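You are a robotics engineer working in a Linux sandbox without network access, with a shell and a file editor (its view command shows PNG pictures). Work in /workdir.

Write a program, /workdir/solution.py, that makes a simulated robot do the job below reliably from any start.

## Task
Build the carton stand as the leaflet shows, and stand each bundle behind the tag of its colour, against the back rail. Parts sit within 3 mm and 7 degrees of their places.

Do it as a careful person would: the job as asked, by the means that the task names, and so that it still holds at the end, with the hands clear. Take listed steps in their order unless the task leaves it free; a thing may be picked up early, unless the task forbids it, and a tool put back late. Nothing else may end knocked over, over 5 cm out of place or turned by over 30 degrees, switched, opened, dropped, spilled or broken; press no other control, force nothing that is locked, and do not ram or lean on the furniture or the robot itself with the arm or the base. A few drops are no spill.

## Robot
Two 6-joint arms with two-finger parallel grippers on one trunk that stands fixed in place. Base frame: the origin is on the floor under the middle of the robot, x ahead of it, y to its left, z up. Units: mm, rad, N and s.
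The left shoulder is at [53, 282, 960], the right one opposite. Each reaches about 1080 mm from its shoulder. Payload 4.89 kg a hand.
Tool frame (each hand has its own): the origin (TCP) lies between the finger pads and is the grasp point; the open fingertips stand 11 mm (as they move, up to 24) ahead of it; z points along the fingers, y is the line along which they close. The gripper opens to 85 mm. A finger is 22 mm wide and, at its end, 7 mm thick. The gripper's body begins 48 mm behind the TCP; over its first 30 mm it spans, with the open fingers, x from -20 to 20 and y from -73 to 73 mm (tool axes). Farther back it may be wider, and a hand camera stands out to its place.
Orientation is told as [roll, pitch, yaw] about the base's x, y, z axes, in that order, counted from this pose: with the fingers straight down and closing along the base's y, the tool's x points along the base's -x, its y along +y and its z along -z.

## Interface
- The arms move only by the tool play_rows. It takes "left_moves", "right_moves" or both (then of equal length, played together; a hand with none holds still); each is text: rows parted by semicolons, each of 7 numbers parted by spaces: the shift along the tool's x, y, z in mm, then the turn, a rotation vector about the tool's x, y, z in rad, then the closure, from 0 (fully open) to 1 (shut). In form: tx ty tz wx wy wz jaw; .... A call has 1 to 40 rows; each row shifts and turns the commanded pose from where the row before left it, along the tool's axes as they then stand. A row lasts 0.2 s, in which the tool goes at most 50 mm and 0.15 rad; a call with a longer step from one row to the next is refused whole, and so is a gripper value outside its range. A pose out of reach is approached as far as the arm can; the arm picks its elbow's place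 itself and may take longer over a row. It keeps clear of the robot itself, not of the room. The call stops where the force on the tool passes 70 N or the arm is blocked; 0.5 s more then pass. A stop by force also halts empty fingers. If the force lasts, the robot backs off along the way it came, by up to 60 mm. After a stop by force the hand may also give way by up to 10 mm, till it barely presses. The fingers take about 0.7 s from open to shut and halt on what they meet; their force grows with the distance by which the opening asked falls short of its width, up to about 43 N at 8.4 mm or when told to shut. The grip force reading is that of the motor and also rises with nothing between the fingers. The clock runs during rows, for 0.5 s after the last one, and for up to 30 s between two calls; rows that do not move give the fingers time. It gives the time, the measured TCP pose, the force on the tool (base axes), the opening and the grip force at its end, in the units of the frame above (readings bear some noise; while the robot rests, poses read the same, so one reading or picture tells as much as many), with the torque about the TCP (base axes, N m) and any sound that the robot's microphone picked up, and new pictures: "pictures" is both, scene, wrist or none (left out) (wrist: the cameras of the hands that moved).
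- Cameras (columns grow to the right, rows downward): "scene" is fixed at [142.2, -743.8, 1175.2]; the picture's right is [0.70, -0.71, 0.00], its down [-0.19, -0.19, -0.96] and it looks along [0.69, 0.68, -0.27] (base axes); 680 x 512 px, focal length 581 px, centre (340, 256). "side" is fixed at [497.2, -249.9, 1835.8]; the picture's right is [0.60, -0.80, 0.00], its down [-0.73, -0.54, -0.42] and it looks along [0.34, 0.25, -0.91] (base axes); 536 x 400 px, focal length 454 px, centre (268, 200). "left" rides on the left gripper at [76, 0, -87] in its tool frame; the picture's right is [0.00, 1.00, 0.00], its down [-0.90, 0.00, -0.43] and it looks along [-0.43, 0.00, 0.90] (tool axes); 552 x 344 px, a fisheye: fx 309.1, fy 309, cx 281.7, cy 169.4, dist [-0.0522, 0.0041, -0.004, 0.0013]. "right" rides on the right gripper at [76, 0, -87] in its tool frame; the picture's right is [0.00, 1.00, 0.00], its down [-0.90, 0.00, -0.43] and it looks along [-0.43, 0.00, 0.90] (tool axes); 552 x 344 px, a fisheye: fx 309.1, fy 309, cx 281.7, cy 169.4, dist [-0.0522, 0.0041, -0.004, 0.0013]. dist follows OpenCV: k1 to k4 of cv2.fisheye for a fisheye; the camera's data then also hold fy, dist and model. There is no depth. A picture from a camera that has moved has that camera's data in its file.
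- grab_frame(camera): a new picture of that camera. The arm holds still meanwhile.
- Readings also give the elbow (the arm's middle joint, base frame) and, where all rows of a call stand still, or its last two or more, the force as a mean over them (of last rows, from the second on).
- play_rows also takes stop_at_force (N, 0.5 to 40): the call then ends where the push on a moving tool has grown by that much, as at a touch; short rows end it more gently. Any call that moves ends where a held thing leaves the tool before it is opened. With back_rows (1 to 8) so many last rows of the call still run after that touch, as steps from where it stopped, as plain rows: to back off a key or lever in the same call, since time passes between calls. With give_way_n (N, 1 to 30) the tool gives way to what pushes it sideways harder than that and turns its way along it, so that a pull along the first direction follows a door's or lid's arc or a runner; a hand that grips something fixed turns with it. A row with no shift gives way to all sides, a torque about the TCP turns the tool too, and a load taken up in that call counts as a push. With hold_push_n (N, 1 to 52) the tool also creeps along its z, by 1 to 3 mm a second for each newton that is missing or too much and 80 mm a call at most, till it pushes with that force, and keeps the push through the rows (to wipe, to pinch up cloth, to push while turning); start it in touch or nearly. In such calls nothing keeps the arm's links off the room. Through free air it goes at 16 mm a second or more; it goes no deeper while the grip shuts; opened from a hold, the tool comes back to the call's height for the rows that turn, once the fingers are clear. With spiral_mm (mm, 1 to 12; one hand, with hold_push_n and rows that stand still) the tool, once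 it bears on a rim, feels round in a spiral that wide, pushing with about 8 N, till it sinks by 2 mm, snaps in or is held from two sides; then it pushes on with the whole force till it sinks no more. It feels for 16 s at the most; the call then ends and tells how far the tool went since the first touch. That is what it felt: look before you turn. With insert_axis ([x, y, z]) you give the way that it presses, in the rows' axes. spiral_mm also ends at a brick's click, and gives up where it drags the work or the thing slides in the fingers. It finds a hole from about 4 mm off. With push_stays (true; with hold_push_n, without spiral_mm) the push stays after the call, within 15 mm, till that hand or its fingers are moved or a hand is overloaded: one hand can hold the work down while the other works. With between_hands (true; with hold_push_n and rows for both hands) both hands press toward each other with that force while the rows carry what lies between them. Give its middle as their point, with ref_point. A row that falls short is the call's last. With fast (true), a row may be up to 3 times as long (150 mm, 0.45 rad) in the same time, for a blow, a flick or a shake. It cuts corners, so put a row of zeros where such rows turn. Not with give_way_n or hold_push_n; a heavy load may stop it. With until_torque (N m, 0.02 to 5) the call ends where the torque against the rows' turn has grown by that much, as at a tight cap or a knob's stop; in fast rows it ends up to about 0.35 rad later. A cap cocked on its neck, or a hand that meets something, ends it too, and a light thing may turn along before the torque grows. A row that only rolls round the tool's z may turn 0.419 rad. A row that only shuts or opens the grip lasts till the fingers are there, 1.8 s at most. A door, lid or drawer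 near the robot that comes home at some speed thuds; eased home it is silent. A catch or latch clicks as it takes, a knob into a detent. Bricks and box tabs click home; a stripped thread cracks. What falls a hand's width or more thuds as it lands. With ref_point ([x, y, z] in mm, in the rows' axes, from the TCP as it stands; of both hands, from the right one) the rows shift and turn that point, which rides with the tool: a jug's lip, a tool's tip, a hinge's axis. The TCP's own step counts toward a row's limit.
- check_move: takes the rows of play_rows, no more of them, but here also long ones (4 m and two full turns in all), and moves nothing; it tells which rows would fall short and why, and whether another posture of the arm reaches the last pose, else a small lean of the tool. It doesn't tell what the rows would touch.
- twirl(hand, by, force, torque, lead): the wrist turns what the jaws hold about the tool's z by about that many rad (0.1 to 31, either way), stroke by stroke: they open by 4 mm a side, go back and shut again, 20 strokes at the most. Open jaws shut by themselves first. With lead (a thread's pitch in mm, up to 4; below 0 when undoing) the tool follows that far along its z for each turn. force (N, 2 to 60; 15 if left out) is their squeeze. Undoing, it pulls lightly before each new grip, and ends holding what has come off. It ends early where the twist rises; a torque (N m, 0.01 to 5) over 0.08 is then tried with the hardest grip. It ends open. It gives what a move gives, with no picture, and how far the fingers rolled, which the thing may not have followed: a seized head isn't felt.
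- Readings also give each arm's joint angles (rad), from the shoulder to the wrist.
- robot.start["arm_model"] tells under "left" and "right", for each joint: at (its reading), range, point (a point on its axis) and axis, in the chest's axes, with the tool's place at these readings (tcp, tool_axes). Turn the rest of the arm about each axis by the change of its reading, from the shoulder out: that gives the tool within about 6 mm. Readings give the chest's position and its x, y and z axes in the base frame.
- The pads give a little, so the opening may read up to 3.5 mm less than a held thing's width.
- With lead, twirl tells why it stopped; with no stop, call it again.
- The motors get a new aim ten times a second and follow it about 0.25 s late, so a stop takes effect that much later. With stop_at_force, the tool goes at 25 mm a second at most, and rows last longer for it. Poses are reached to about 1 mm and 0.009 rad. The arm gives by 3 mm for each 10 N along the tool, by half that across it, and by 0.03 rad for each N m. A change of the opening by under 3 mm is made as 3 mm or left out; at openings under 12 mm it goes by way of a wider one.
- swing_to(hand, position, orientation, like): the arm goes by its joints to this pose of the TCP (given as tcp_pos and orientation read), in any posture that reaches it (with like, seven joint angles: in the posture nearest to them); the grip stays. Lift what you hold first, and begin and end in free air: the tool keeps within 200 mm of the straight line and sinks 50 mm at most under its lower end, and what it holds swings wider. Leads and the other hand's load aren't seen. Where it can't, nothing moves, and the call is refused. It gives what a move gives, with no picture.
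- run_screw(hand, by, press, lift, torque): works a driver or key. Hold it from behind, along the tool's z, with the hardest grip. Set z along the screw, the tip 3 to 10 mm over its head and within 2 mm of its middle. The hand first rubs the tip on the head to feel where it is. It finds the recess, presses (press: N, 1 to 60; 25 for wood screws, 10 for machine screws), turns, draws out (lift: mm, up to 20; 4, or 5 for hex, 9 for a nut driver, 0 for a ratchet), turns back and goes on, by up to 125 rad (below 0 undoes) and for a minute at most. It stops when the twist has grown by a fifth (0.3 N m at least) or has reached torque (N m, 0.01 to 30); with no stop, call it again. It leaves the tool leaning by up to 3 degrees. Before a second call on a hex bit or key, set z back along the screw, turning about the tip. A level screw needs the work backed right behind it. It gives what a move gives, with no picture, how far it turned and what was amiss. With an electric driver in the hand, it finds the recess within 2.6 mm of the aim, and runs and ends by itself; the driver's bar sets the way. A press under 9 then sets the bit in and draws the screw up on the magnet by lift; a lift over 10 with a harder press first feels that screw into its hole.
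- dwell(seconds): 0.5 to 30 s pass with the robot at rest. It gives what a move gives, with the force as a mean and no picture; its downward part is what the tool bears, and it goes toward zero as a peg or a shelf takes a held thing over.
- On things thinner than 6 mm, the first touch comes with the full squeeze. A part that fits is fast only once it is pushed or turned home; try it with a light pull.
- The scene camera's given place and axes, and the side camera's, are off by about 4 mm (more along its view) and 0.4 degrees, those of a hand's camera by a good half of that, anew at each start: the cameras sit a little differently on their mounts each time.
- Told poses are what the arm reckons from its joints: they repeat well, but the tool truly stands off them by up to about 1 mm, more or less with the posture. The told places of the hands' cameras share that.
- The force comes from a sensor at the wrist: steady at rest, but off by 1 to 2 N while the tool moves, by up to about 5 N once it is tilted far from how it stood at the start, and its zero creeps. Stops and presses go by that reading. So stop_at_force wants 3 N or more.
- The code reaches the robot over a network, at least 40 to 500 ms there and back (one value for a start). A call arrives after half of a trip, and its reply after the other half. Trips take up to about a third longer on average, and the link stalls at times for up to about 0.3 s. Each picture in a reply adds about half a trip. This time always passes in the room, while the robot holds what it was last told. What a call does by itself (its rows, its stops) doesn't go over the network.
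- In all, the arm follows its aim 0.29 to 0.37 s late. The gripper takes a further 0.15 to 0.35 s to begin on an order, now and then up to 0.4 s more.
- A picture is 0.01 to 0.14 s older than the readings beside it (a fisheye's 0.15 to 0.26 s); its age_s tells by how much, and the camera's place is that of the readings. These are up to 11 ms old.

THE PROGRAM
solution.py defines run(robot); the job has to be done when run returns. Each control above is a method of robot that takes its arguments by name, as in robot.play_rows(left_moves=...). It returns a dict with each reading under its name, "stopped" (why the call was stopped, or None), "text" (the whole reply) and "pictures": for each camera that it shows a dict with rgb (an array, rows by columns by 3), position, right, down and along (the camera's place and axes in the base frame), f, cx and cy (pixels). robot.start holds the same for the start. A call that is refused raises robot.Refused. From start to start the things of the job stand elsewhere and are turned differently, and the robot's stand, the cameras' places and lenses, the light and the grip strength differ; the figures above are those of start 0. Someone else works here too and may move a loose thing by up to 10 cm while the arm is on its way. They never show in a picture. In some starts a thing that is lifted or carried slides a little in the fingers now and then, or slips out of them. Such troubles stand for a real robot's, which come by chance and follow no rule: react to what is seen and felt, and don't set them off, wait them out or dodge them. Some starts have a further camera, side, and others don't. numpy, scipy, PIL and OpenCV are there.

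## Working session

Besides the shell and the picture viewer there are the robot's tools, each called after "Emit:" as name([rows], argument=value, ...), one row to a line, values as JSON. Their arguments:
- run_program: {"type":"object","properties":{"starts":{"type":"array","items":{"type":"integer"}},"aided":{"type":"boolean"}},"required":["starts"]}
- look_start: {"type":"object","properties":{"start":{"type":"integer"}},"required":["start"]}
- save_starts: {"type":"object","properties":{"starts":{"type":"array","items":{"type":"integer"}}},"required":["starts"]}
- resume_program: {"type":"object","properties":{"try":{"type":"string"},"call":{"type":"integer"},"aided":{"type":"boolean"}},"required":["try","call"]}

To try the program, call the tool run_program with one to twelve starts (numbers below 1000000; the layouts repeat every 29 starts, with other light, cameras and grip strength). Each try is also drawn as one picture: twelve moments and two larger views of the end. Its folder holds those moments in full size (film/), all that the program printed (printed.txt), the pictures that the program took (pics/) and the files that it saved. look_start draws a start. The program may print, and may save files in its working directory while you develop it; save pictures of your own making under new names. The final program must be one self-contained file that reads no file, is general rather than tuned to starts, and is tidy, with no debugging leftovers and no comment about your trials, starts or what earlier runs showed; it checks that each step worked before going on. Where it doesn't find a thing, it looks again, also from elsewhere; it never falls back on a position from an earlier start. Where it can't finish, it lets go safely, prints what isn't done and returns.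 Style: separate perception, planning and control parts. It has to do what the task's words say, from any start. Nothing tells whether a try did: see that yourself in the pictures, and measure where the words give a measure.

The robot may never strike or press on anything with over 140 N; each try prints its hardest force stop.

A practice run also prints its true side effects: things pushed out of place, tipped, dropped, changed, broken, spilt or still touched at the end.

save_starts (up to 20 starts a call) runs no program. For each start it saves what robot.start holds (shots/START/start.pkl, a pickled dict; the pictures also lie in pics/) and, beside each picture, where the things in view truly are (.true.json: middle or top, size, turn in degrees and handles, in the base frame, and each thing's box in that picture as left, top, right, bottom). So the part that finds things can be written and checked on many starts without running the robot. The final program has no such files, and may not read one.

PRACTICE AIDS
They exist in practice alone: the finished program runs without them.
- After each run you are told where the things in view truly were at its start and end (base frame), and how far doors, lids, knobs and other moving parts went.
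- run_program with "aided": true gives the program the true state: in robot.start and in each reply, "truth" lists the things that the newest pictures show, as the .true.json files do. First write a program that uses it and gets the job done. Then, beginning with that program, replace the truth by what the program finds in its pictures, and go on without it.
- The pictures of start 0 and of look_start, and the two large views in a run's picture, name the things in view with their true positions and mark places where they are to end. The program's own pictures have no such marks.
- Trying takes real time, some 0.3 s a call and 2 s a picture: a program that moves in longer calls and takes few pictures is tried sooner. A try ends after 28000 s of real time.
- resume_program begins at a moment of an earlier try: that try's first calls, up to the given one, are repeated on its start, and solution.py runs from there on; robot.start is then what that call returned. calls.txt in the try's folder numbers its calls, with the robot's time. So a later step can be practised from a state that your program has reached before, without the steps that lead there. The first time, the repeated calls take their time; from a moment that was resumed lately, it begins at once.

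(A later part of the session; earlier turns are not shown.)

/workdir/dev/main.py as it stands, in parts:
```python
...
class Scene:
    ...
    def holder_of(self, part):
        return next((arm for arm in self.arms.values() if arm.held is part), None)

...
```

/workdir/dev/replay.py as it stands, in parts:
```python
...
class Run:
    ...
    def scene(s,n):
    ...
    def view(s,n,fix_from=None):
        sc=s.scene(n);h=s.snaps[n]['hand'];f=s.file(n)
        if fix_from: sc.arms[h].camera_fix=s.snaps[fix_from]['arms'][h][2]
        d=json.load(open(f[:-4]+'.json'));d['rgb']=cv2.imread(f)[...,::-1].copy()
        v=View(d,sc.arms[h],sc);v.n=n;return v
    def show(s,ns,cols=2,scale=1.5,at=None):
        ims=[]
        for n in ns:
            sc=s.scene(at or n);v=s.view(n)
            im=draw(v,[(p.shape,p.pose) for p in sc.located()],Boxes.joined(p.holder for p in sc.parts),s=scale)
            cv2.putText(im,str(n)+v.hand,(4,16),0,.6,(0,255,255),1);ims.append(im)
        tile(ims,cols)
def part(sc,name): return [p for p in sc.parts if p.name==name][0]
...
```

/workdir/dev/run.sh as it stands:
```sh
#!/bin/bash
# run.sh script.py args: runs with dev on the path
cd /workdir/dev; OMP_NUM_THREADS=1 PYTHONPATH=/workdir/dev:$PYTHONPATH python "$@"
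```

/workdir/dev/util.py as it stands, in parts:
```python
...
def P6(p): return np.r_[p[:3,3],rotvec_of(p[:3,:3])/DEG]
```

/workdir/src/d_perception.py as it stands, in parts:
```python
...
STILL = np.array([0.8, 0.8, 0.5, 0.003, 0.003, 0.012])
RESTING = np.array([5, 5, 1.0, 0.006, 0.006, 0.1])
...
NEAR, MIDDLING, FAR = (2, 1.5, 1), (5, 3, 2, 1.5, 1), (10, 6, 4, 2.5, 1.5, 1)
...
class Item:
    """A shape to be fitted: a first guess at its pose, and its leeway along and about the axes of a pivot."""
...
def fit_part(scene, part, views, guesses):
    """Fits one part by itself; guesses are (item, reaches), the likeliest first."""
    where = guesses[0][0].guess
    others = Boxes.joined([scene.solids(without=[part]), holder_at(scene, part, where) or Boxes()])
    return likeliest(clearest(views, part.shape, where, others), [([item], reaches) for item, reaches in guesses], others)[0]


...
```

Emit:
run_program(starts=[71,85,86,87,88,89,90,91,92,93,94,95])

```text
start 71: the program ran to its end; ended at 767 s after 306 calls; force stops 0; side effects: none; picture: runs/043_start71/film.png
truly, at the start (base frame, mm): stand base middle [870.0, 17.0, 778.0], turned 1.0 degrees; wire hoop middle [855.0, 390.0, 805.0], turned -90.0 degrees; wire hoop middle [855.0, 345.0, 805.0], turned -90.0 degrees; wire hoop middle [855.0, 300.0, 805.0], turned -90.0 degrees; wire hoop middle [855.0, 255.0, 805.0], turned -90.0 degrees; wire hoop middle [855.0, 210.0, 805.0], turned -90.0 degrees; back rail middle [670.0, 30.0, 772.0], turned -90.0 degrees; green size tag middle [725.0, 267.0, 787.0], turned -90.0 degrees; green-banded bundle middle [825.0, -211.0, 808.0], turned -90.0 degrees; blue size tag middle [725.0, 395.0, 787.0], turned -90.0 degrees; blue-banded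 bundle middle [825.0, -343.0, 813.0], turned -90.0 degrees; orange size tag middle [725.0, 203.0, 787.0], turned -90.0 degrees; orange-banded bundle middle [825.0, -145.0, 819.0], turned -90.0 degrees; red size tag middle [725.0, 331.0, 787.0], turned -90.0 degrees; red-banded bundle middle [825.0, -277.0, 826.0], turned -90.0 degrees; tag holder middle [725.0, 299.0, 767.0], turned -90.0 degrees
truly, at the end (base frame, mm): stand base middle [870.0, 17.0, 778.0], turned 1.0 degrees; wire hoop middle [765.0, 39.0, 803.0], turned -179.0 degrees; wire hoop middle [820.0, 40.0, 803.0], turned -179.0 degrees; wire hoop middle [870.0, 41.0, 803.0], turned -179.0 degrees; wire hoop middle [975.0, 43.0, 803.0], turned -179.0 degrees; wire hoop middle [923.0, 42.0, 803.0], turned -179.0 degrees; back rail middle [869.0, 130.0, 794.0], turned 1.0 degrees; green size tag middle [794.0, -90.0, 785.0], turned -179.0 degrees; green-banded bundle middle [791.0, 56.0, 830.0], turned 1.0 degrees; blue size tag middle [846.0, -90.0, 785.0], turned -179.0 degrees; blue-banded bundle middle [843.0, 48.0, 835.0], turned 1.0 degrees; orange size tag middle [898.0, -89.0, 785.0], turned 1.0 degrees; orange-banded bundle middle [896.0, 38.0, 841.0], turned -179.0 degrees; red size tag middle [951.0, -87.0, 785.0], turned -179.0 degrees; red-banded bundle middle [948.0, 29.0, 848.0], turned -179.0 degrees; tag holder middle [725.0, 300.0, 767.0], turned -90.0 degrees
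[136] LOWER FAILED back rail
[192] LOWER FAILED blue tag
The stand is built, and each bundle stands behind its tag against the back rail.
[306] END cpu 51 clock 767

start 85: the program ran to its end; ended at 644 s after 285 calls; force stops 0; side effects: none; picture: runs/043_start85/film.png
truly, at the start (base frame, mm): stand base middle [885.0, -20.0, 778.0], turned -90.0 degrees; wire hoop middle [905.0, 340.0, 805.0], turned -90.0 degrees; wire hoop middle [905.0, 295.0, 805.0], turned -90.0 degrees; wire hoop middle [905.0, 250.0, 805.0], turned -90.0 degrees; wire hoop middle [905.0, 205.0, 805.0], turned -90.0 degrees; wire hoop middle [905.0, 160.0, 805.0], turned -90.0 degrees; back rail middle [720.0, -20.0, 772.0], turned -90.0 degrees; green size tag middle [775.0, 217.0, 787.0], turned -90.0 degrees; green-banded bundle middle [875.0, -261.0, 808.0], turned -90.0 degrees; blue size tag middle [775.0, 345.0, 787.0], turned -90.0 degrees; blue-banded bundle middle [875.0, -393.0, 813.0], turned -90.0 degrees; orange size tag middle [775.0, 153.0, 787.0], turned -90.0 degrees; orange-banded bundle middle [875.0, -195.0, 819.0], turned -90.0 degrees; red size tag middle [775.0, 281.0, 787.0], turned -90.0 degrees; red-banded bundle middle [875.0, -327.0, 826.0], turned -90.0 degrees; tag holder middle [775.0, 249.0, 767.0], turned -90.0 degrees
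truly, at the end (base frame, mm): stand base middle [885.0, -20.0, 778.0], turned -90.0 degrees; wire hoop middle [911.0, 84.0, 803.0], turned -90.0 degrees; wire hoop middle [910.0, 33.0, 803.0], turned -90.0 degrees; wire hoop middle [911.0, -20.0, 803.0], turned -90.0 degrees; wire hoop middle [910.0, -72.0, 803.0], turned -90.0 degrees; wire hoop middle [910.0, -125.0, 803.0], turned -90.0 degrees; back rail middle [998.0, -21.0, 794.0], turned -90.0 degrees; green size tag middle [779.0, 57.0, 785.0], turned -90.0 degrees; green-banded bundle middle [926.0, 57.0, 830.0], turned -90.0 degrees; blue size tag middle [780.0, 6.0, 785.0], turned -90.0 degrees; blue-banded bundle middle [916.0, 6.0, 835.0], turned -90.0 degrees; orange size tag middle [779.0, -46.0, 785.0], turned -90.0 degrees; orange-banded bundle middle [906.0, -47.0, 841.0], turned -90.0 degrees; red size tag middle [780.0, -99.0, 785.0], turned -90.0 degrees; red-banded bundle middle [896.0, -98.0, 848.0], turned -90.0 degrees
The stand is built, and each bundle stands behind its tag against the back rail.
[285] END cpu 41 clock 644

start 86: the program ran to its end; ended at 755 s after 345 calls; force stops 0; side effects: none; picture: runs/043_start86/film.png
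truly, at the start (base frame, mm): stand base middle [889.0, -69.0, 778.0], turned -90.0 degrees; wire hoop middle [906.0, 291.0, 805.0], turned -90.0 degrees; wire hoop middle [907.0, 246.0, 805.0], turned -90.0 degrees; wire hoop middle [907.0, 201.0, 805.0], turned -90.0 degrees; wire hoop middle [907.0, 156.0, 805.0], turned -90.0 degrees; wire hoop middle [908.0, 111.0, 805.0], turned -90.0 degrees; back rail middle [724.0, -71.0, 772.0], turned -90.0 degrees; green size tag middle [777.0, 167.0, 787.0], turned -90.0 degrees; green-banded bundle middle [881.0, -310.0, 808.0], turned -90.0 degrees; blue size tag middle [776.0, 295.0, 787.0], turned -90.0 degrees; blue-banded bundle middle [882.0, -442.0, 813.0], turned -90.0 degrees; orange size tag middle [778.0, 103.0, 787.0], turned -90.0 degrees; orange-banded bundle middle [880.0, -244.0, 819.0], turned -90.0 degrees; red size tag middle [777.0, 231.0, 787.0], turned -90.0 degrees; red-banded bundle middle [881.0, -376.0, 826.0], turned -90.0 degrees; tag holder middle [777.0, 199.0, 767.0], turned -90.0 degrees
truly, at the end (base frame, mm): stand base middle [889.0, -69.0, 778.0], turned -90.0 degrees; wire hoop middle [913.0, 35.0, 803.0], turned -90.0 degrees; wire hoop middle [913.0, -17.0, 803.0], turned -90.0 degrees; wire hoop middle [914.0, -69.0, 803.0], turned -89.0 degrees; wire hoop middle [915.0, -121.0, 803.0], turned -89.0 degrees; wire hoop middle [915.0, -172.0, 803.0], turned -90.0 degrees; back rail middle [1002.0, -69.0, 794.0], turned -90.0 degrees; green size tag middle [782.0, 7.0, 785.0], turned -90.0 degrees; green-banded bundle middle [929.0, 10.0, 830.0], turned -90.0 degrees; blue size tag middle [783.0, -45.0, 785.0], turned -90.0 degrees; blue-banded bundle middle [920.0, -42.0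, 835.0], turned -89.0 degrees; orange size tag middle [783.0, -96.0, 785.0], turned -89.0 degrees; orange-banded bundle middle [910.0, -94.0, 841.0], turned -90.0 degrees; red size tag middle [783.0, -148.0, 785.0], turned -90.0 degrees; red-banded bundle middle [901.0, -146.0, 848.0], turned -90.0 degrees
[ 77]    LOST in play left 10 from [900.5 201.1 856.6] at [901.  201.3 891. ] gap 0.0 stopped in row 8 (left hand): the held thing left the tool; the comman
Looking again: the hoop 2 slipped out of the left hand.
[ 99] FOUND hoop 2 [907. 202. 805.] up [-0.   -0.04  1.  ]
[159]    LOST in play right 23 from [ 724.6 -139.9  812.4] at [ 798.1 -139.3  923. ] gap 0.0 stopped in row 10 (right hand): the held thing left the tool; the comm
Looking again: the back rail slipped out of the right hand.
[180] FOUND back rail [723. -98. 773.] up [0. 0. 1.]
The stand is built, and each bundle stands behind its tag against the back rail.
[345] END cpu 59 clock 754

start 87: the program ran to its end; ended at 662 s after 293 calls; force stops 0; side effects: none; picture: runs/043_start87/film.png
truly, at the start (base frame, mm): stand base middle [898.0, -81.0, 778.0], turned -88.0 degrees; wire hoop middle [905.0, 279.0, 805.0], turned -88.0 degrees; wire hoop middle [907.0, 234.0, 805.0], turned -88.0 degrees; wire hoop middle [909.0, 189.0, 805.0], turned -88.0 degrees; wire hoop middle [910.0, 144.0, 805.0], turned -88.0 degrees; wire hoop middle [912.0, 99.0, 805.0], turned -88.0 degrees; back rail middle [733.0, -87.0, 772.0], turned -88.0 degrees; green size tag middle [780.0, 152.0, 787.0], turned -88.0 degrees; green-banded bundle middle [897.0, -323.0, 808.0], turned -88.0 degrees; blue size tag middle [775.0, 280.0, 787.0], turned -88.0 degrees; blue-banded bundle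 middle [901.0, -455.0, 813.0], turned -88.0 degrees; orange size tag middle [782.0, 88.0, 787.0], turned -88.0 degrees; orange-banded bundle middle [894.0, -257.0, 819.0], turned -88.0 degrees; red size tag middle [778.0, 216.0, 787.0], turned -88.0 degrees; red-banded bundle middle [899.0, -389.0, 826.0], turned -88.0 degrees; stand board middle [868.0, -82.0, 754.0], turned -88.0 degrees
truly, at the end (base frame, mm): stand base middle [898.0, -81.0, 778.0], turned -88.0 degrees; wire hoop middle [920.0, 23.0, 803.0], turned -88.0 degrees; wire hoop middle [921.0, -28.0, 803.0], turned -88.0 degrees; wire hoop middle [924.0, -82.0, 803.0], turned -88.0 degrees; wire hoop middle [926.0, -133.0, 803.0], turned -88.0 degrees; wire hoop middle [927.0, -184.0, 803.0], turned -88.0 degrees; back rail middle [1011.0, -78.0, 794.0], turned -88.0 degrees; green size tag middle [790.0, -8.0, 785.0], turned -88.0 degrees; green-banded bundle middle [935.0, -2.0, 830.0], turned -88.0 degrees; blue size tag middle [791.0, -60.0, 785.0], turned -88.0 degrees; blue-banded bundle middle [927.0, -55.0, 835.0], turned -88.0 degrees; orange size tag middle [793.0, -111.0, 785.0], turned -88.0 degrees; orange-banded bundle middle [920.0, -107.0, 841.0], turned -88.0 degrees; red size tag middle [795.0, -163.0, 785.0], turned -88.0 degrees; red-banded bundle middle [911.0, -159.0, 848.0], turned -88.0 degrees
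The stand is built, and each bundle stands behind its tag against the back rail.
[293] END cpu 41 clock 662

start 88: the program ran to its end; ended at 661 s after 294 calls; force stops 0; side effects: none; picture: runs/043_start88/film.png
truly, at the start (base frame, mm): stand base middle [835.0, -120.0, 778.0], turned -90.0 degrees; wire hoop middle [855.0, 240.0, 805.0], turned -90.0 degrees; wire hoop middle [855.0, 195.0, 805.0], turned -90.0 degrees; wire hoop middle [855.0, 150.0, 805.0], turned -90.0 degrees; wire hoop middle [855.0, 105.0, 805.0], turned -90.0 degrees; wire hoop middle [855.0, 60.0, 805.0], turned -90.0 degrees; back rail middle [670.0, -56.0, 772.0], turned -91.0 degrees; green size tag middle [725.0, 117.0, 787.0], turned -90.0 degrees; green-banded bundle middle [825.0, -361.0, 808.0], turned -90.0 degrees; blue size tag middle [725.0, 245.0, 787.0], turned -90.0 degrees; blue-banded bundle middle [825.0, -493.0, 813.0], turned -90.0 degrees; orange size tag middle [725.0, 53.0, 787.0], turned -90.0 degrees; orange-banded bundle middle [825.0, -295.0, 819.0], turned -90.0 degrees; red size tag middle [725.0, 181.0, 787.0], turned -90.0 degrees; red-banded bundle middle [825.0, -427.0, 826.0], turned -90.0 degrees; tag holder middle [725.0, 149.0, 767.0], turned -90.0 degrees
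truly, at the end (base frame, mm): stand base middle [835.0, -120.0, 778.0], turned -90.0 degrees; wire hoop middle [861.0, -16.0, 803.0], turned -90.0 degrees; wire hoop middle [860.0, -66.0, 803.0], turned -90.0 degrees; wire hoop middle [859.0, -121.0, 803.0], turned -90.0 degrees; wire hoop middle [860.0, -174.0, 803.0], turned -90.0 degrees; wire hoop middle [861.0, -224.0, 803.0], turned -90.0 degrees; back rail middle [948.0, -120.0, 794.0], turned -90.0 degrees; green size tag middle [729.0, -42.0, 785.0], turned -90.0 degrees; green-banded bundle middle [876.0, -42.0, 830.0], turned -90.0 degrees; blue size tag middle [729.0, -94.0, 785.0], turned -90.0 degrees; blue-banded bundle middle [866.0, -93.0, 835.0], turned -90.0 degrees; orange size tag middle [729.0, -146.0, 785.0], turned -90.0 degrees; orange-banded bundle middle [856.0, -147.0, 841.0], turned -90.0 degrees; red size tag middle [729.0, -198.0, 785.0], turned -90.0 degrees; red-banded bundle middle [846.0, -197.0, 848.0], turned -90.0 degrees
[251] REPLAN green bundle
The stand is built, and each bundle stands behind its tag against the back rail.
[294] END cpu 42 clock 661

start 89: the program ran to its end; ended at 733 s after 317 calls; force stops 0; side effects: none; picture: runs/043_start89/film.png
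truly, at the start (base frame, mm): stand base middle [849.0, -88.0, 778.0], turned -90.0 degrees; wire hoop middle [869.0, 272.0, 805.0], turned -90.0 degrees; wire hoop middle [869.0, 227.0, 805.0], turned -90.0 degrees; wire hoop middle [869.0, 182.0, 805.0], turned -90.0 degrees; wire hoop middle [869.0, 137.0, 805.0], turned -90.0 degrees; wire hoop middle [869.0, 92.0, 805.0], turned -90.0 degrees; back rail middle [684.0, -88.0, 772.0], turned -90.0 degrees; green size tag middle [739.0, 149.0, 787.0], turned -90.0 degrees; green-banded bundle middle [824.0, -343.0, 808.0], turned 93.0 degrees; blue size tag middle [739.0, 277.0, 787.0], turned -90.0 degrees; blue-banded bundle middle [838.0, -461.0, 813.0], turned -90.0 degrees; orange size tag middle [739.0, 85.0, 787.0], turned -90.0 degrees; orange-banded bundle middle [838.0, -263.0, 819.0], turned -90.0 degrees; red size tag middle [739.0, 213.0, 787.0], turned -90.0 degrees; red-banded bundle middle [838.0, -395.0, 826.0], turned -90.0 degrees; tag holder middle [739.0, 181.0, 767.0], turned -90.0 degrees
truly, at the end (base frame, mm): stand base middle [849.0, -88.0, 778.0], turned -90.0 degrees; wire hoop middle [874.0, 16.0, 803.0], turned -90.0 degrees; wire hoop middle [873.0, -36.0, 803.0], turned -90.0 degrees; wire hoop middle [873.0, -88.0, 803.0], turned -90.0 degrees; wire hoop middle [874.0, -141.0, 803.0], turned -90.0 degrees; wire hoop middle [874.0, -192.0, 803.0], turned -90.0 degrees; back rail middle [961.0, -89.0, 794.0], turned -90.0 degrees; green size tag middle [743.0, -10.0, 785.0], turned -90.0 degrees; green-banded bundle middle [890.0, -10.0, 830.0], turned 90.0 degrees; blue size tag middle [742.0, -62.0, 785.0], turned -90.0 degrees; blue-banded bundle middle [880.0, -62.0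, 835.0], turned -90.0 degrees; orange size tag middle [743.0, -114.0, 785.0], turned -90.0 degrees; orange-banded bundle middle [870.0, -115.0, 841.0], turned -90.0 degrees; red size tag middle [742.0, -166.0, 785.0], turned -90.0 degrees; red-banded bundle middle [860.0, -166.0, 848.0], turned -90.0 degrees
truly, parts that move: flat sock carton first long base flap turns from 90 (shut) to 0 (open) degrees: 0 at the start, 0 to 0 on the way, 0 at the end
[123] PICK back rail     right cost 15.7 site [  0. -52.  29.] w18 tilt 30 roll  -88 str 530 room 8.7 open 36 at [ 684. -146.  799.] cpu 1.7
[129] PUT  back rail     right cost  4.6 site [  0. -52.  29.] w18 tilt 30 roll  -89 str 807 room 4.1 open 29 lean 0 cpu 0.0
[264]    LOST in play right 30 from [ 836.  -460.7  886.2] at [ 853.3 -288.4 1055. ] gap 28.3 stopped in row 16 (right hand): the held thing left the tool; the comm
Looking again: the blue bundle slipped out of the right hand.
[284] FOUND blue bundle [ 850. -344.  813.] up [ 0. -0.  1.]
The stand is built, and each bundle stands behind its tag against the back rail.
[317] END cpu 50 clock 732

start 90: the program ran to its end; ended at 720 s after 305 calls; force stops 0; side effects: none; picture: runs/043_start90/film.png
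truly, at the start (base frame, mm): stand base middle [801.0, -32.0, 778.0], turned -89.0 degrees; wire hoop middle [817.0, 328.0, 805.0], turned -89.0 degrees; wire hoop middle [818.0, 283.0, 805.0], turned -89.0 degrees; wire hoop middle [818.0, 238.0, 805.0], turned -89.0 degrees; wire hoop middle [818.0, 193.0, 805.0], turned -89.0 degrees; wire hoop middle [819.0, 148.0, 805.0], turned -89.0 degrees; back rail middle [636.0, -33.0, 772.0], turned -89.0 degrees; green size tag middle [688.0, 204.0, 787.0], turned -89.0 degrees; green-banded bundle middle [793.0, -273.0, 808.0], turned -89.0 degrees; blue size tag middle [687.0, 332.0, 787.0], turned -89.0 degrees; blue-banded bundle middle [794.0, -405.0, 813.0], turned -89.0 degrees; orange size tag middle [689.0, 140.0, 787.0], turned -89.0 degrees; orange-banded bundle middle [792.0, -207.0, 819.0], turned -89.0 degrees; red size tag middle [688.0, 268.0, 787.0], turned -89.0 degrees; red-banded bundle middle [793.0, -339.0, 826.0], turned -89.0 degrees; tag holder middle [688.0, 236.0, 767.0], turned -89.0 degrees
truly, at the end (base frame, mm): stand base middle [801.0, -32.0, 778.0], turned -89.0 degrees; wire hoop middle [824.0, 72.0, 803.0], turned -89.0 degrees; wire hoop middle [825.0, 20.0, 803.0], turned -90.0 degrees; wire hoop middle [826.0, -30.0, 803.0], turned -89.0 degrees; wire hoop middle [827.0, -86.0, 803.0], turned -89.0 degrees; wire hoop middle [826.0, -135.0, 803.0], turned -89.0 degrees; back rail middle [913.0, -31.0, 794.0], turned -89.0 degrees; green size tag middle [694.0, 45.0, 785.0], turned -89.0 degrees; green-banded bundle middle [840.0, 47.0, 830.0], turned -90.0 degrees; blue size tag middle [694.0, -7.0, 785.0], turned -89.0 degrees; blue-banded bundle middle [830.0, -5.0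, 835.0], turned -89.0 degrees; orange size tag middle [695.0, -59.0, 785.0], turned -89.0 degrees; orange-banded bundle middle [822.0, -57.0, 841.0], turned -89.0 degrees; red size tag middle [695.0, -111.0, 785.0], turned -90.0 degrees; red-banded bundle middle [812.0, -109.0, 848.0], turned -89.0 degrees; tag holder middle [688.0, 236.0, 767.0], turned -89.0 degrees
[119] SEAT hoop 4 [ 0.29 -0.14  2.91  2.7  -0.1   0.01] base [800.9  -32.62 780.68  -0.    -0.     0.56] OFF
The stand is built, and each bundle stands behind its tag against the back rail.
[305] END cpu 41 clock 720

start 91: the program ran to its end; ended at 747 s after 294 calls; force stops 0; side effects: none; picture: runs/043_start91/film.png
truly, at the start (base frame, mm): stand base middle [893.0, -82.0, 778.0], turned -89.0 degrees; wire hoop middle [906.0, 279.0, 805.0], turned -89.0 degrees; wire hoop middle [906.0, 234.0, 805.0], turned -89.0 degrees; wire hoop middle [907.0, 189.0, 805.0], turned -89.0 degrees; wire hoop middle [908.0, 144.0, 805.0], turned -89.0 degrees; wire hoop middle [909.0, 99.0, 805.0], turned -89.0 degrees; back rail middle [728.0, -85.0, 772.0], turned -89.0 degrees; green size tag middle [778.0, 153.0, 787.0], turned -89.0 degrees; green-banded bundle middle [888.0, -323.0, 808.0], turned -89.0 degrees; blue size tag middle [775.0, 281.0, 787.0], turned -89.0 degrees; blue-banded bundle middle [891.0, -455.0, 813.0], turned -89.0 degrees; orange size tag middle [780.0, 89.0, 787.0], turned -89.0 degrees; orange-banded bundle middle [887.0, -257.0, 819.0], turned -89.0 degrees; red size tag middle [777.0, 217.0, 787.0], turned -89.0 degrees; red-banded bundle middle [890.0, -389.0, 826.0], turned -89.0 degrees; tag holder middle [778.0, 185.0, 767.0], turned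 -89.0 degrees
truly, at the end (base frame, mm): stand base middle [893.0, -82.0, 778.0], turned -89.0 degrees; wire hoop middle [917.0, 22.0, 803.0], turned -89.0 degrees; wire hoop middle [918.0, -28.0, 803.0], turned -89.0 degrees; wire hoop middle [919.0, -81.0, 803.0], turned -88.0 degrees; wire hoop middle [920.0, -131.0, 803.0], turned -89.0 degrees; wire hoop middle [920.0, -183.0, 803.0], turned -89.0 degrees; back rail middle [1006.0, -79.0, 794.0], turned -89.0 degrees; green size tag middle [786.0, -7.0, 785.0], turned -89.0 degrees; green-banded bundle middle [932.0, -2.0, 830.0], turned -89.0 degrees; blue size tag middle [787.0, -58.0, 785.0], turned -89.0 degrees; blue-banded bundle middle [924.0, -56.0, 835.0], turned -89.0 degrees; orange size tag middle [788.0, -110.0, 785.0], turned -89.0 degrees; orange-banded bundle middle [914.0, -107.0, 841.0], turned -88.0 degrees; red size tag middle [790.0, -162.0, 785.0], turned -89.0 degrees; red-banded bundle middle [905.0, -159.0, 848.0], turned -89.0 degrees
The stand is built, and each bundle stands behind its tag against the back rail.
[294] END cpu 42 clock 747

start 92: the program ran to its end; ended at 688 s after 316 calls; force stops 0; side effects: none; picture: runs/043_start92/film.png
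truly, at the start (base frame, mm): stand base middle [835.0, -70.0, 778.0], turned -90.0 degrees; wire hoop middle [855.0, 290.0, 805.0], turned -90.0 degrees; wire hoop middle [855.0, 245.0, 805.0], turned -90.0 degrees; wire hoop middle [855.0, 200.0, 805.0], turned -90.0 degrees; wire hoop middle [855.0, 155.0, 805.0], turned -90.0 degrees; wire hoop middle [855.0, 110.0, 805.0], turned -90.0 degrees; back rail middle [670.0, -70.0, 772.0], turned -90.0 degrees; green size tag middle [725.0, 167.0, 787.0], turned -90.0 degrees; green-banded bundle middle [825.0, -311.0, 808.0], turned -90.0 degrees; blue size tag middle [725.0, 295.0, 787.0], turned -90.0 degrees; blue-banded bundle middle [825.0, -443.0, 813.0], turned -90.0 degrees; orange size tag middle [725.0, 103.0, 787.0], turned -90.0 degrees; orange-banded bundle middle [825.0, -245.0, 819.0], turned -90.0 degrees; red size tag middle [725.0, 231.0, 787.0], turned -90.0 degrees; red-banded bundle middle [825.0, -377.0, 826.0], turned -90.0 degrees; tag holder middle [725.0, 199.0, 767.0], turned -90.0 degrees
truly, at the end (base frame, mm): stand base middle [835.0, -70.0, 778.0], turned -90.0 degrees; wire hoop middle [861.0, 34.0, 803.0], turned -90.0 degrees; wire hoop middle [861.0, -18.0, 803.0], turned -90.0 degrees; wire hoop middle [861.0, -71.0, 803.0], turned -90.0 degrees; wire hoop middle [860.0, -123.0, 803.0], turned -90.0 degrees; wire hoop middle [860.0, -174.0, 803.0], turned -90.0 degrees; back rail middle [948.0, -70.0, 794.0], turned -90.0 degrees; green size tag middle [730.0, 7.0, 785.0], turned -90.0 degrees; green-banded bundle middle [875.0, 6.0, 830.0], turned -90.0 degrees; blue size tag middle [730.0, -45.0, 785.0], turned -90.0 degrees; blue-banded bundle middle [866.0, -44.0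, 835.0], turned -90.0 degrees; orange size tag middle [729.0, -97.0, 785.0], turned -90.0 degrees; orange-banded bundle middle [856.0, -95.0, 841.0], turned -90.0 degrees; red size tag middle [730.0, -149.0, 785.0], turned -90.0 degrees; red-banded bundle middle [846.0, -149.0, 848.0], turned -90.0 degrees
[285] FOUND red bundle [ 838. -147.  849.] up [-0. -0.  1.]
The stand is built, and each bundle stands behind its tag against the back rail.
[316] END cpu 55 clock 688

start 93: the program ran to its end; ended at 656 s after 289 calls; force stops 0; side effects: none; picture: runs/043_start93/film.png
truly, at the start (base frame, mm): stand base middle [785.0, -70.0, 778.0], turned -90.0 degrees; wire hoop middle [805.0, 290.0, 805.0], turned -90.0 degrees; wire hoop middle [805.0, 245.0, 805.0], turned -90.0 degrees; wire hoop middle [805.0, 200.0, 805.0], turned -90.0 degrees; wire hoop middle [805.0, 155.0, 805.0], turned -90.0 degrees; wire hoop middle [805.0, 110.0, 805.0], turned -90.0 degrees; back rail middle [620.0, -70.0, 772.0], turned -90.0 degrees; green size tag middle [675.0, 167.0, 787.0], turned -90.0 degrees; green-banded bundle middle [775.0, -311.0, 808.0], turned -90.0 degrees; blue size tag middle [675.0, 295.0, 787.0], turned -90.0 degrees; blue-banded bundle middle [775.0, -443.0, 813.0], turned -90.0 degrees; orange size tag middle [675.0, 103.0, 787.0], turned -90.0 degrees; orange-banded bundle middle [775.0, -245.0, 819.0], turned -90.0 degrees; red size tag middle [675.0, 231.0, 787.0], turned -90.0 degrees; red-banded bundle middle [775.0, -377.0, 826.0], turned -90.0 degrees; tag holder middle [675.0, 199.0, 767.0], turned -90.0 degrees
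truly, at the end (base frame, mm): stand base middle [785.0, -70.0, 778.0], turned -90.0 degrees; wire hoop middle [810.0, 34.0, 803.0], turned -90.0 degrees; wire hoop middle [810.0, -20.0, 803.0], turned -90.0 degrees; wire hoop middle [810.0, -70.0, 803.0], turned -90.0 degrees; wire hoop middle [810.0, -120.0, 803.0], turned -90.0 degrees; wire hoop middle [811.0, -174.0, 803.0], turned -90.0 degrees; back rail middle [898.0, -71.0, 794.0], turned -90.0 degrees; green size tag middle [679.0, 8.0, 785.0], turned -90.0 degrees; green-banded bundle middle [826.0, 8.0, 830.0], turned -90.0 degrees; blue size tag middle [680.0, -45.0, 785.0], turned -90.0 degrees; blue-banded bundle middle [816.0, -45.0, 835.0], turned -90.0 degrees; orange size tag middle [679.0, -96.0, 785.0], turned -90.0 degrees; orange-banded bundle middle [806.0, -97.0, 841.0], turned -90.0 degrees; red size tag middle [679.0, -148.0, 785.0], turned -90.0 degrees; red-banded bundle middle [796.0, -147.0, 848.0], turned -90.0 degrees; tag holder middle [675.0, 199.0, 767.0], turned -90.0 degrees
The stand is built, and each bundle stands behind its tag against the back rail.
[289] END cpu 42 clock 656

start 94: the program ran to its end; ended at 600 s after 288 calls; force stops 0; side effects: none; picture: runs/043_start94/film.png
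truly, at the start (base frame, mm): stand base middle [804.0, 26.0, 778.0], turned -88.0 degrees; wire hoop middle [812.0, 386.0, 805.0], turned -88.0 degrees; wire hoop middle [814.0, 341.0, 805.0], turned -88.0 degrees; wire hoop middle [815.0, 296.0, 805.0], turned -88.0 degrees; wire hoop middle [816.0, 251.0, 805.0], turned -88.0 degrees; wire hoop middle [818.0, 206.0, 805.0], turned -88.0 degrees; back rail middle [639.0, 20.0, 772.0], turned -88.0 degrees; green size tag middle [686.0, 259.0, 787.0], turned -88.0 degrees; green-banded bundle middle [802.0, -216.0, 808.0], turned -88.0 degrees; blue size tag middle [682.0, 387.0, 787.0], turned -88.0 degrees; blue-banded bundle middle [806.0, -347.0, 813.0], turned -88.0 degrees; orange size tag middle [688.0, 195.0, 787.0], turned -88.0 degrees; orange-banded bundle middle [800.0, -150.0, 819.0], turned -88.0 degrees; red size tag middle [684.0, 323.0, 787.0], turned -88.0 degrees; red-banded bundle middle [804.0, -281.0, 826.0], turned -88.0 degrees; tag holder middle [685.0, 291.0, 767.0], turned -88.0 degrees
truly, at the end (base frame, mm): stand base middle [804.0, 26.0, 778.0], turned -88.0 degrees; wire hoop middle [826.0, 130.0, 803.0], turned -88.0 degrees; wire hoop middle [827.0, 78.0, 803.0], turned -88.0 degrees; wire hoop middle [829.0, 27.0, 803.0], turned -88.0 degrees; wire hoop middle [831.0, -27.0, 803.0], turned -88.0 degrees; wire hoop middle [833.0, -79.0, 803.0], turned -88.0 degrees; back rail middle [916.0, 29.0, 794.0], turned -88.0 degrees; green size tag middle [696.0, 100.0, 785.0], turned -88.0 degrees; green-banded bundle middle [842.0, 105.0, 830.0], turned -88.0 degrees; blue size tag middle [698.0, 48.0, 785.0], turned -88.0 degrees; blue-banded bundle middle [834.0, 53.0, 835.0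], turned -88.0 degrees; orange size tag middle [699.0, -4.0, 785.0], turned -88.0 degrees; orange-banded bundle middle [825.0, 0.0, 841.0], turned -88.0 degrees; red size tag middle [701.0, -56.0, 785.0], turned -88.0 degrees; red-banded bundle middle [818.0, -52.0, 848.0], turned -88.0 degrees; tag holder middle [685.0, 291.0, 767.0], turned -88.0 degrees
The stand is built, and each bundle stands behind its tag against the back rail.
[288] END cpu 40 clock 600

start 95: the program ran to its end; ended at 795 s after 334 calls; force stops 0; side effects: none; picture: runs/043_start95/film.png
truly, at the start (base frame, mm): stand base middle [894.0, -127.0, 778.0], turned -90.0 degrees; wire hoop middle [913.0, 233.0, 805.0], turned -90.0 degrees; wire hoop middle [913.0, 188.0, 805.0], turned -90.0 degrees; wire hoop middle [913.0, 143.0, 805.0], turned -90.0 degrees; wire hoop middle [913.0, 98.0, 805.0], turned -90.0 degrees; wire hoop middle [914.0, 53.0, 805.0], turned -90.0 degrees; back rail middle [729.0, -127.0, 772.0], turned -90.0 degrees; green size tag middle [783.0, 110.0, 787.0], turned -90.0 degrees; green-banded bundle middle [885.0, -368.0, 808.0], turned -90.0 degrees; blue size tag middle [783.0, 238.0, 787.0], turned -90.0 degrees; blue-banded bundle middle [886.0, -500.0, 813.0], turned -90.0 degrees; orange size tag middle [784.0, 46.0, 787.0], turned -90.0 degrees; orange-banded bundle middle [885.0, -302.0, 819.0], turned -90.0 degrees; red size tag middle [783.0, 174.0, 787.0], turned -90.0 degrees; red-banded bundle middle [885.0, -434.0, 826.0], turned -90.0 degrees; tag holder middle [783.0, 142.0, 767.0], turned -90.0 degrees
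truly, at the end (base frame, mm): stand base middle [894.0, -127.0, 778.0], turned -90.0 degrees; wire hoop middle [919.0, -21.0, 803.0], turned -90.0 degrees; wire hoop middle [919.0, -74.0, 803.0], turned -90.0 degrees; wire hoop middle [919.0, -126.0, 803.0], turned -90.0 degrees; wire hoop middle [919.0, -180.0, 803.0], turned -90.0 degrees; wire hoop middle [920.0, -231.0, 803.0], turned -90.0 degrees; back rail middle [1007.0, -126.0, 794.0], turned -90.0 degrees; green size tag middle [788.0, -50.0, 785.0], turned -90.0 degrees; green-banded bundle middle [934.0, -49.0, 830.0], turned -90.0 degrees; blue size tag middle [789.0, -102.0, 785.0], turned -90.0 degrees; blue-banded bundle middle [925.0, -101.0, 835.0], turned -90.0 degrees; orange size tag middle [789.0, -154.0, 785.0], turned -90.0 degrees; orange-banded bundle middle [914.0, -153.0, 841.0], turned -90.0 degrees; red size tag middle [789.0, -205.0, 785.0], turned -90.0 degrees; red-banded bundle middle [905.0, -205.0, 848.0], turned -90.0 degrees
[123] SEAT hoop 2 [-0.3   0.11  2.6   2.3   0.01  0.1 ] base [ 894.7  -127.48  779.79    0.      0.      0.23] OFF
[213]    LOST in play right 24 from [782.9 171.7 845.1] at [778.8  53.  894.1] gap 0.0 stopped in row 10 (right hand): the held thing left the tool; the comm
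Looking again: the red tag slipped out of the right hand.
[234] FOUND red tag [776. 141. 800.] up [0.01 0.   1.  ]
The stand is built, and each bundle stands behind its tag against the back rail.
[334] END cpu 46 clock 795
```

```bash
cd /workdir; L=runs/043_start92/log.txt; n=$(grep -n "PICK red bundle" $L | head -1 | cut -d: -f1); m=$(grep -n "FOUND red bundle" $L | head -1 | cut -d: -f1); sed -n "$n,${m}p" $L | grep -v "fit base\|fit hoop\|fit tag\|fit rail\|PART" | cut -c1-170 | head -90
```

```text
[221   485s] PICK red bundle    right cost  6.1 site [  0.   0. 123.] w34 tilt  0 roll   -7 str 678 room 9.0 open 52 at [ 826. -377.  894.] cpu 2.6
[222   491s]    play right 11  at [ 825.8 -377.4  943.8] err [ 0.24 -0.27  0.13 -0.12  0.11  0.15] F [-0.1  0.5  0.1] gap 52.5 0.0  
[223   492s]    play right 3  at [ 825.9 -377.2  943.8] err [ 0.25  0.04  0.08 -0.01  0.07  0.21] F [-0.2  0.3  0. ] gap 52.5 0.1  
[224   492s]    fit bundle red [224] sup 0.96 n 56 moved [-0.04  0.21  0.08 -0.01 -0.   -0.04] to [ 825.52 -376.92  758.62]
[225   496s]    play right 12 {'stop_at_force': 6} at [ 826.1 -377.   893.3] err [ 0.58 -0.08 -0.37 -0.11  0.11  0.2 ] F [0.1 0.4 0.8] gap 52.5 0.0  
[226   498s]    play right 3  at [ 826.1 -377.   893.4] err [ 0.58 -0.08 -0.27  0.    0.   -0.2 ] F [-0.7  0.   1.5] gap 33.9 18.2  
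[227   500s]    play right 5 {'stop_at_force': 15} at [ 825.9 -377.   913.1] err [ 0.38 -0.08 -0.57 -0.11  0.11 -0.32] F [-0.4 -0.2 -2.1] gap 33.9 18.2  
[227   500s] PUT  red bundle    right cost  4.8 site [  0.   0. 123.] w34 tilt  0 roll   10 str 747 room 2.5 open 39 lean 0 cpu 0.0
[228   505s]    play right 21  at [ 846.  -148.3  995.8] err [ 0.12 -0.03  0.13 -0.11  0.11 -0.33] F [ 0.2  0.1 -1.4] gap 33.9 17.7  
[230   505s]    fit bundle red [229, 230] sup 1.00 n 139 moved [-0.83 -0.11  0.53 -0.03  0.03  0.07] to [ 844.9  -148.68  861.19]
[231   511s]    play right 19 {'stop_at_force': 5} at [ 843.  -148.   917.6] err [ 0.27  0.14  0.23  0.12 -0.17  0.11] F [-0.4 -0.4 -0.4] gap 33.9 17.6  
[232   512s]    play right 6 {'stop_at_force': 4} at [ 846.9 -147.4  917.4] err [-0.33  0.73  0.03  0.   -0.06  0.11] F [-0.5 -0.4 -1.3] gap 33.9 18.8  
[233   514s]    play right 5 {'stop_at_force': 5} at [ 847.  -148.   915.3] err [-0.23  0.13  1.43  0.   -0.06  0.11] F [-0.4  0.1  2.3] gap 33.9 18.2  
[234   516s]    play right 3  at [ 846.9 -148.   913.3] err [-0.33  0.13 -0.57  0.   -0.06  0.11] F [-1.4 -0.3  0.9] gap 39.0 0.0  
[235   518s]    play right 8  at [ 847.2 -147.8  963.8] err [-0.03  0.33 -0.07  0.   -0.06  0.11] F [-0.3 -0.1 -0.3] gap 39.0 0.0  
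[237   518s]    fit bundle red [236, 237] sup 0.99 n 143 moved [-0.02 -0.06  0.38 -0.26  0.09  0.21] to [ 846.03 -148.37  780.91]
[237   518s] SEAT red bundle [ 0.1  -0.19  0.24 -0.28  0.09  0.23] base [835.28 -70.2  780.53   0.    -0.     0.12] 
[237   518s] PICK green bundle  right cost  3.0 site [ 0.  0. 87.] w34 tilt 10 roll   -1 str 629 room 9.0 open 52 at [ 823. -311.  857.] cpu 0.2
[238   522s]    play right 13  at [ 814.9 -310.4  906.3] err [ 0.87  0.2  -0.43  0.    0.09 -0.02] F [-1.   0.   0.6] gap 39.0 0.0  
[239   524s]    play right 3  at [ 814.9 -310.4  906.3] err [ 0.52  0.12 -0.26  0.    0.05 -0.01] F [-1.   0.   0.8] gap 52.5 0.0  
[240   524s]    fit bundle green [240] sup 1.00 n 56 moved [ 0.26  0.04  0.19 -0.    0.03  0.52] to [ 825.09 -310.67  758.72]
[241   528s]    play right 12 {'stop_at_force': 6} at [ 823.3 -310.1  857.2] err [ 0.32  0.57 -0.29  0.    0.09 -0.08] F [-0.7  0.   0.5] gap 52.5 0.0  
[242   530s]    play right 3  at [ 823.3 -310.1  857.3] err [ 0.32  0.57 -0.19  0.    0.03 -0.08] F [-0.6  0.   1.2] gap 33.6 17.9  
[243   532s]    play right 6 {'stop_at_force': 15} at [ 823.2 -310.7  877.1] err [ 0.22 -0.03 -0.39  0.    0.09 -0.08] F [-0.3  0.  -0.9] gap 33.6 17.7  
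[243   532s] PUT  green bundle  right cost  1.6 site [ 0.  0. 87.] w34 tilt 10 roll   20 str 786 room 8.8 open 52 lean 0 cpu 0.0
[244   536s]    play left 17  at [ 440.9  420.5 1039. ] err [ 0.9   0.5   0.47 -0.29  0.17 -0.17] F [-0.3 -1.  -0.9] gap 24.0 0.0  
[245   543s]    play right 28  at [872.6   7.7 959.1] err [-0.91 -0.18 -0.39  0.11 -0.31  0.19] F [-1.   0.4  0.3] gap 33.6 18.1  
[246   547s]    play left 16  at [860.4 147.7 974.6] err [ 0.19 -0.68 -0.04  0.05  0.04 -0.08] F [-0.3  1.5 -1.7] gap 24.0 0.0  
[248   547s]    fit bundle green [247, 248] sup 1.00 n 203 moved [-0.16 -0.82  0.93 -0.68  0.03  0.09] to [875.09   6.99 861.39]
[249   552s]    play right 19 {'stop_at_force': 5} at [869.3   6.8 879.5] err [-0.49 -0.86 -0.96 -0.08 -0.04 -0.14] F [-1.2  0.1 -0.7] gap 33.6 18.1  
[250   554s]    play right 6 {'stop_at_force': 4} at [873.5   6.3 879.7] err [-0.79 -1.36 -0.76 -0.08 -0.04 -0.14] F [-0.7  0.  -0.8] gap 33.6 17.8  
[251   556s]    play right 5 {'stop_at_force': 5} at [873.6   6.3 878.9] err [-0.69 -1.36  1.94 -0.13 -0.04 -0.15] F [-0.3  0.4  0.4] gap 33.6 18.8 stopped in row 5 (righ
[252   557s]    play right 3  at [873.6   6.3 878.9] err [0. 0. 0. 0. 0. 0.] F [-0.5  0.3  0.2] gap 51.8 0.1  
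[253   560s]    play right 8  at [865.1   6.3 928.7] err [0.18 0.02 0.56 0.   0.   0.  ] F [-0.2  0.4 -0.3] gap 51.8 0.1  
[255   560s]    fit bundle green [254, 255] sup 0.99 n 180 moved [-0.11 -0.98  0.27  0.06 -0.02  0.06] to [875.69   6.9  780.8 ]
[255   560s] SEAT green bundle [-0.44 -1.12  0.1   0.14  0.02  0.03] base [835.73 -70.03 780.53  -0.    -0.     0.07] 
[255   560s] PICK blue bundle   right cost 13.5 site [ 0.  0. 97.] w34 tilt 10 roll  -12 str 624 room 9.0 open 52 at [ 823. -443.  867.] cpu 0.6
[256   566s]    play right 23  at [ 815.1 -442.4  915.6] err [ 0.67  0.55 -1.13  0.11  0.09 -0.07] F [-0.3 -0.1  0.8] gap 51.8 0.1  
[257   568s]    play right 3  at [ 815.  -442.4  915.7] err [ 0.3   0.33 -0.58  0.07  0.05 -0.04] F [-0.5 -0.2  0.5] gap 51.8 0.1  
[258   568s]    fit bundle blue [258] sup 1.00 n 56 moved [ 0.01  0.1   0.18  0.   -0.01  0.02] to [ 825.23 -442.85  758.71]
[259   571s]    play right 12 {'stop_at_force': 6} at [ 823.2 -442.1  867.4] err [ 0.07  0.75 -0.09  0.11  0.09 -0.09] F [-0.6  0.2  0.3] gap 51.8 0.1  
[260   573s]    play right 3  at [ 823.1 -442.1  867.6] err [-0.03  0.75  0.11  0.11 -0.03 -0.09] F [-1.2  0.4  1.9] gap 33.6 18.1  
[261   575s]    play right 6 {'stop_at_force': 15} at [ 823.2 -442.5  887.1] err [ 0.07  0.35 -0.39  0.11  0.09 -0.09] F [-0.4 -0.2 -1.7] gap 33.6 18.0  
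[261   575s] PUT  blue bundle   right cost 12.1 site [ 0.  0. 97.] w34 tilt 10 roll   17 str 756 room 0.6 open 39 lean 0 cpu 0.0
[262   582s]    play right 30  at [864.3 -43.4 969.4] err [ 0.21  0.6  -0.09  0.11 -0.03 -0.11] F [-0.7  0.4 -1. ] gap 33.6 17.9  
[263   584s]    play left 5  at [851.3  96.4 977.6] err [-0.24 -0.88  0.18  0.1   0.02 -0.08] F [ 0.8  2.4 -1.7] gap 24.0 0.0  
[265   584s]    fit bundle blue [264, 265] sup 1.00 n 209 moved [ 0.04 -0.48  0.46 -0.38 -0.04  0.01] to [866.28 -43.87 860.9 ]
[266   590s]    play right 20 {'stop_at_force': 5} at [860.6 -43.6 891.3] err [ 0.71  0.77  0.08 -0.28  0.1  -0.08] F [-0.7  0.3 -0.7] gap 33.6 17.8  
[267   592s]    play right 6 {'stop_at_force': 4} at [864.8 -43.1 890.4] err [ 0.41  1.26 -0.82 -0.4   0.21 -0.1 ] F [-1.2 -0.3 -1.2] gap 33.6 17.7  
[268   594s]    play right 5 {'stop_at_force': 5} at [864.5 -43.2 889.3] err [ 0.11  1.16  1.58 -0.28 -0.01 -0.08] F [-0.5 -0.7 -0.1] gap 33.6 17.6 stopped in row 5 (righ
[269   595s]    play right 3  at [864.5 -43.2 889.3] err [0. 0. 0. 0. 0. 0.] F [-0.4 -0.8  0.2] gap 39.0 0.1  
[270   597s]    play right 8  at [856.1 -43.3 938.5] err [ 0.28 -0.09 -0.04  0.    0.    0.  ] F [-0.6  0.1  0. ] gap 39.0 0.2  
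[272   597s]    fit bundle blue [271, 272] sup 0.99 n 141 moved [-0.01  0.09  0.32 -0.28 -0.03  0.05] to [866.12 -43.98 780.85]
[272   597s]    fit bundle blue [271, 272] sup 1.00 n 141 moved [-0.72 -0.49  0.92 -0.65  0.2  -0.05] to [865.41 -44.56 781.45]
[272   597s] SEAT blue bundle [ 0.08 -0.07  0.14 -0.24  0.13  0.07] base [835.55 -69.93 780.53  -0.    -0.     0.04] 
[273   600s]    play right 5  at [855.9 -43.4 968.6] err [-0.2  -0.1   0.07  0.    0.    0.  ] F [-0.6  0.4 -0.8] gap 39.0 0.1  
[274   602s]    play right 7  at [ 735.3 -110.1  972.4] err [-0.04 -0.17  0.18 -0.    0.22 -0.  ] F [-0.1  0.6  0. ] gap 39.0 0.0  
[276   605s]    play right 10  at [ 765.2 -350.5  972.5] err [-0.14 -0.57  0.28  0.    0.33 -0.  ] F [-0.4  0.4 -0.4] gap 39.0 0.1  
[278   607s]    play right 5  at [ 685.  -350.   972.4] err [-0.34 -0.07  0.18  0.11  0.1   0.03] F [0.  0.6 0.1] gap 39.0 0.1  
[280   612s]    play left 17  at [734.9 -29.9 972.9] err [-0.44  0.03  0.68  0.17  0.1   0.04] F [-0.1  1.   0.2] gap 24.0 0.0  
[282   615s]    play left 10  at [765.6 210.1 971.6] err [ 0.26  0.03 -0.62 -0.11 -0.01 -0.14] F [ 0.   0.5 -0.6] gap 24.0 0.1  
[284   617s]    play left 6  at [685.8 210.  972.3] err [ 0.46 -0.07  0.08 -0.   -0.01 -0.11] F [-0.8 -0.2 -0.8] gap 24.0 0.1  
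[285   617s]    fit bundle green [281, 275, 285, 283] sup 0.98 n 232 moved [-0.09  0.27  0.11 -0.04 -0.02 -0.09] to [875.51   6.75 780.74]
[285   617s]    fit bundle blue [275, 281, 285, 283] sup 1.00 n 210 moved [-0.02  0.44  0.13 -0.01 -0.06 -0.07] to [865.99 -44.01 780.8 ]
[285   617s]    fit bundle orange [283, 275, 285, 281] sup 0.96 n 223 moved [ 0.18  0.01 -0.07  0.05 -0.01 -0.32] to [856.41 -95.92 780.58]
[285   617s]    fit bundle red [279, 281, 275, 277] sup 0.96 n 427 moved [-7.94  1.82  0.22  0.24 -0.07 -0.84] to [ 837.87 -146.71  780.99]
[285   617s]    fit bundle green [275, 285, 281, 283] sup 0.98 n 231 moved [-0.09 -0.    0.13 -0.08 -0.04  0.04] to [875.42   6.75 780.87]
[285   617s]    fit bundle blue [275, 281, 285, 283] sup 0.99 n 209 moved [-0.32  0.2   0.24  0.02 -0.03 -0.13] to [865.71 -43.69 781.05]
[285   617s]    fit bundle orange [283, 275, 285, 281] sup 0.96 n 223 moved [-0.    0.05 -0.16  0.14  0.   -0.27] to [856.6  -95.79 780.42]
[285   617s] FOUND red bundle [ 838. -147.  849.] up [-0. -0.  1.]
```

```bash
cd /workdir/dev; cat > /tmp/t.py <<'EOF'
from replay import *
for name,lo,hi in (('043_start92',229,286),):
    r=Run(name)
    for n in sorted(r.snaps):
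        if lo<=n<=hi:
            sc=r.scene(n);v=r.view(n);v.scene=sc;p=part(sc,'red bundle')
            if p.pose is None or sc.holder_of(p): continue
            x=fit_part(sc,p,[v],[(Item(p.shape,p.pose,l),re) for l,re in ((STILL,NEAR),(RESTING,FAR))])
            print(n,v.hand,'%.2f'%x.support,x.count,P6(x.pose))
r.show([237,248,255,265,272,281],3,1)
EOF
./run.sh /tmp/t.py
```

```text
236 left 1.00 88 [ 846.32 -148.36  780.62   -0.01   -0.06    0.42]
237 right 0.93 56 [ 846.56 -147.83  780.62   -0.02   -0.06    0.46]
240 right 0.96 91 [ 845.91 -148.1   780.82   -0.26    0.1     0.47]
247 left 0.00 0 [ 846.03 -148.37  780.78   -0.28    0.09    0.35]
248 right 1.00 74 [ 846.29 -148.15  780.79   -0.3     0.05    0.26]
254 left 0.00 0 [ 846.03 -148.33  780.78   -0.28    0.09    0.28]
255 right 1.00 48 [ 846.22 -148.19  780.93   -0.3     0.07    0.28]
258 right 0.95 19 [ 846.11 -148.01  780.78   -0.27    0.1     0.38]
264 left 0.00 0 [ 846.42 -148.21  780.78   -0.28    0.09    0.31]
265 right 1.00 104 [ 846.37 -148.1   780.95   -0.29    0.05    0.27]
271 left 1.00 5 [ 838.84 -147.21  780.78   -0.28    0.06    1.87]
272 right 1.00 83 [ 838.54 -147.35  780.94   -0.37    0.02   -0.85]
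275 right 0.98 65 [ 839.6  -146.29  780.42   -0.19    0.02    0.13]
277 right 0.98 173 [ 838.1  -146.39  780.8    -0.09    0.09   -0.76]
279 right 0.97 117 [ 838.64 -146.52  780.52   -0.14    0.03   -0.91]
281 left 0.88 91 [ 839.05 -148.09  780.59   -0.16   -0.07   -1.08]
283 left 1.00 9 [ 840.21 -150.37  780.56   -0.28    0.1    -0.66]
285 left 0.98 58 [ 839.48 -148.94  780.28   -0.29    0.15   -0.83]
```

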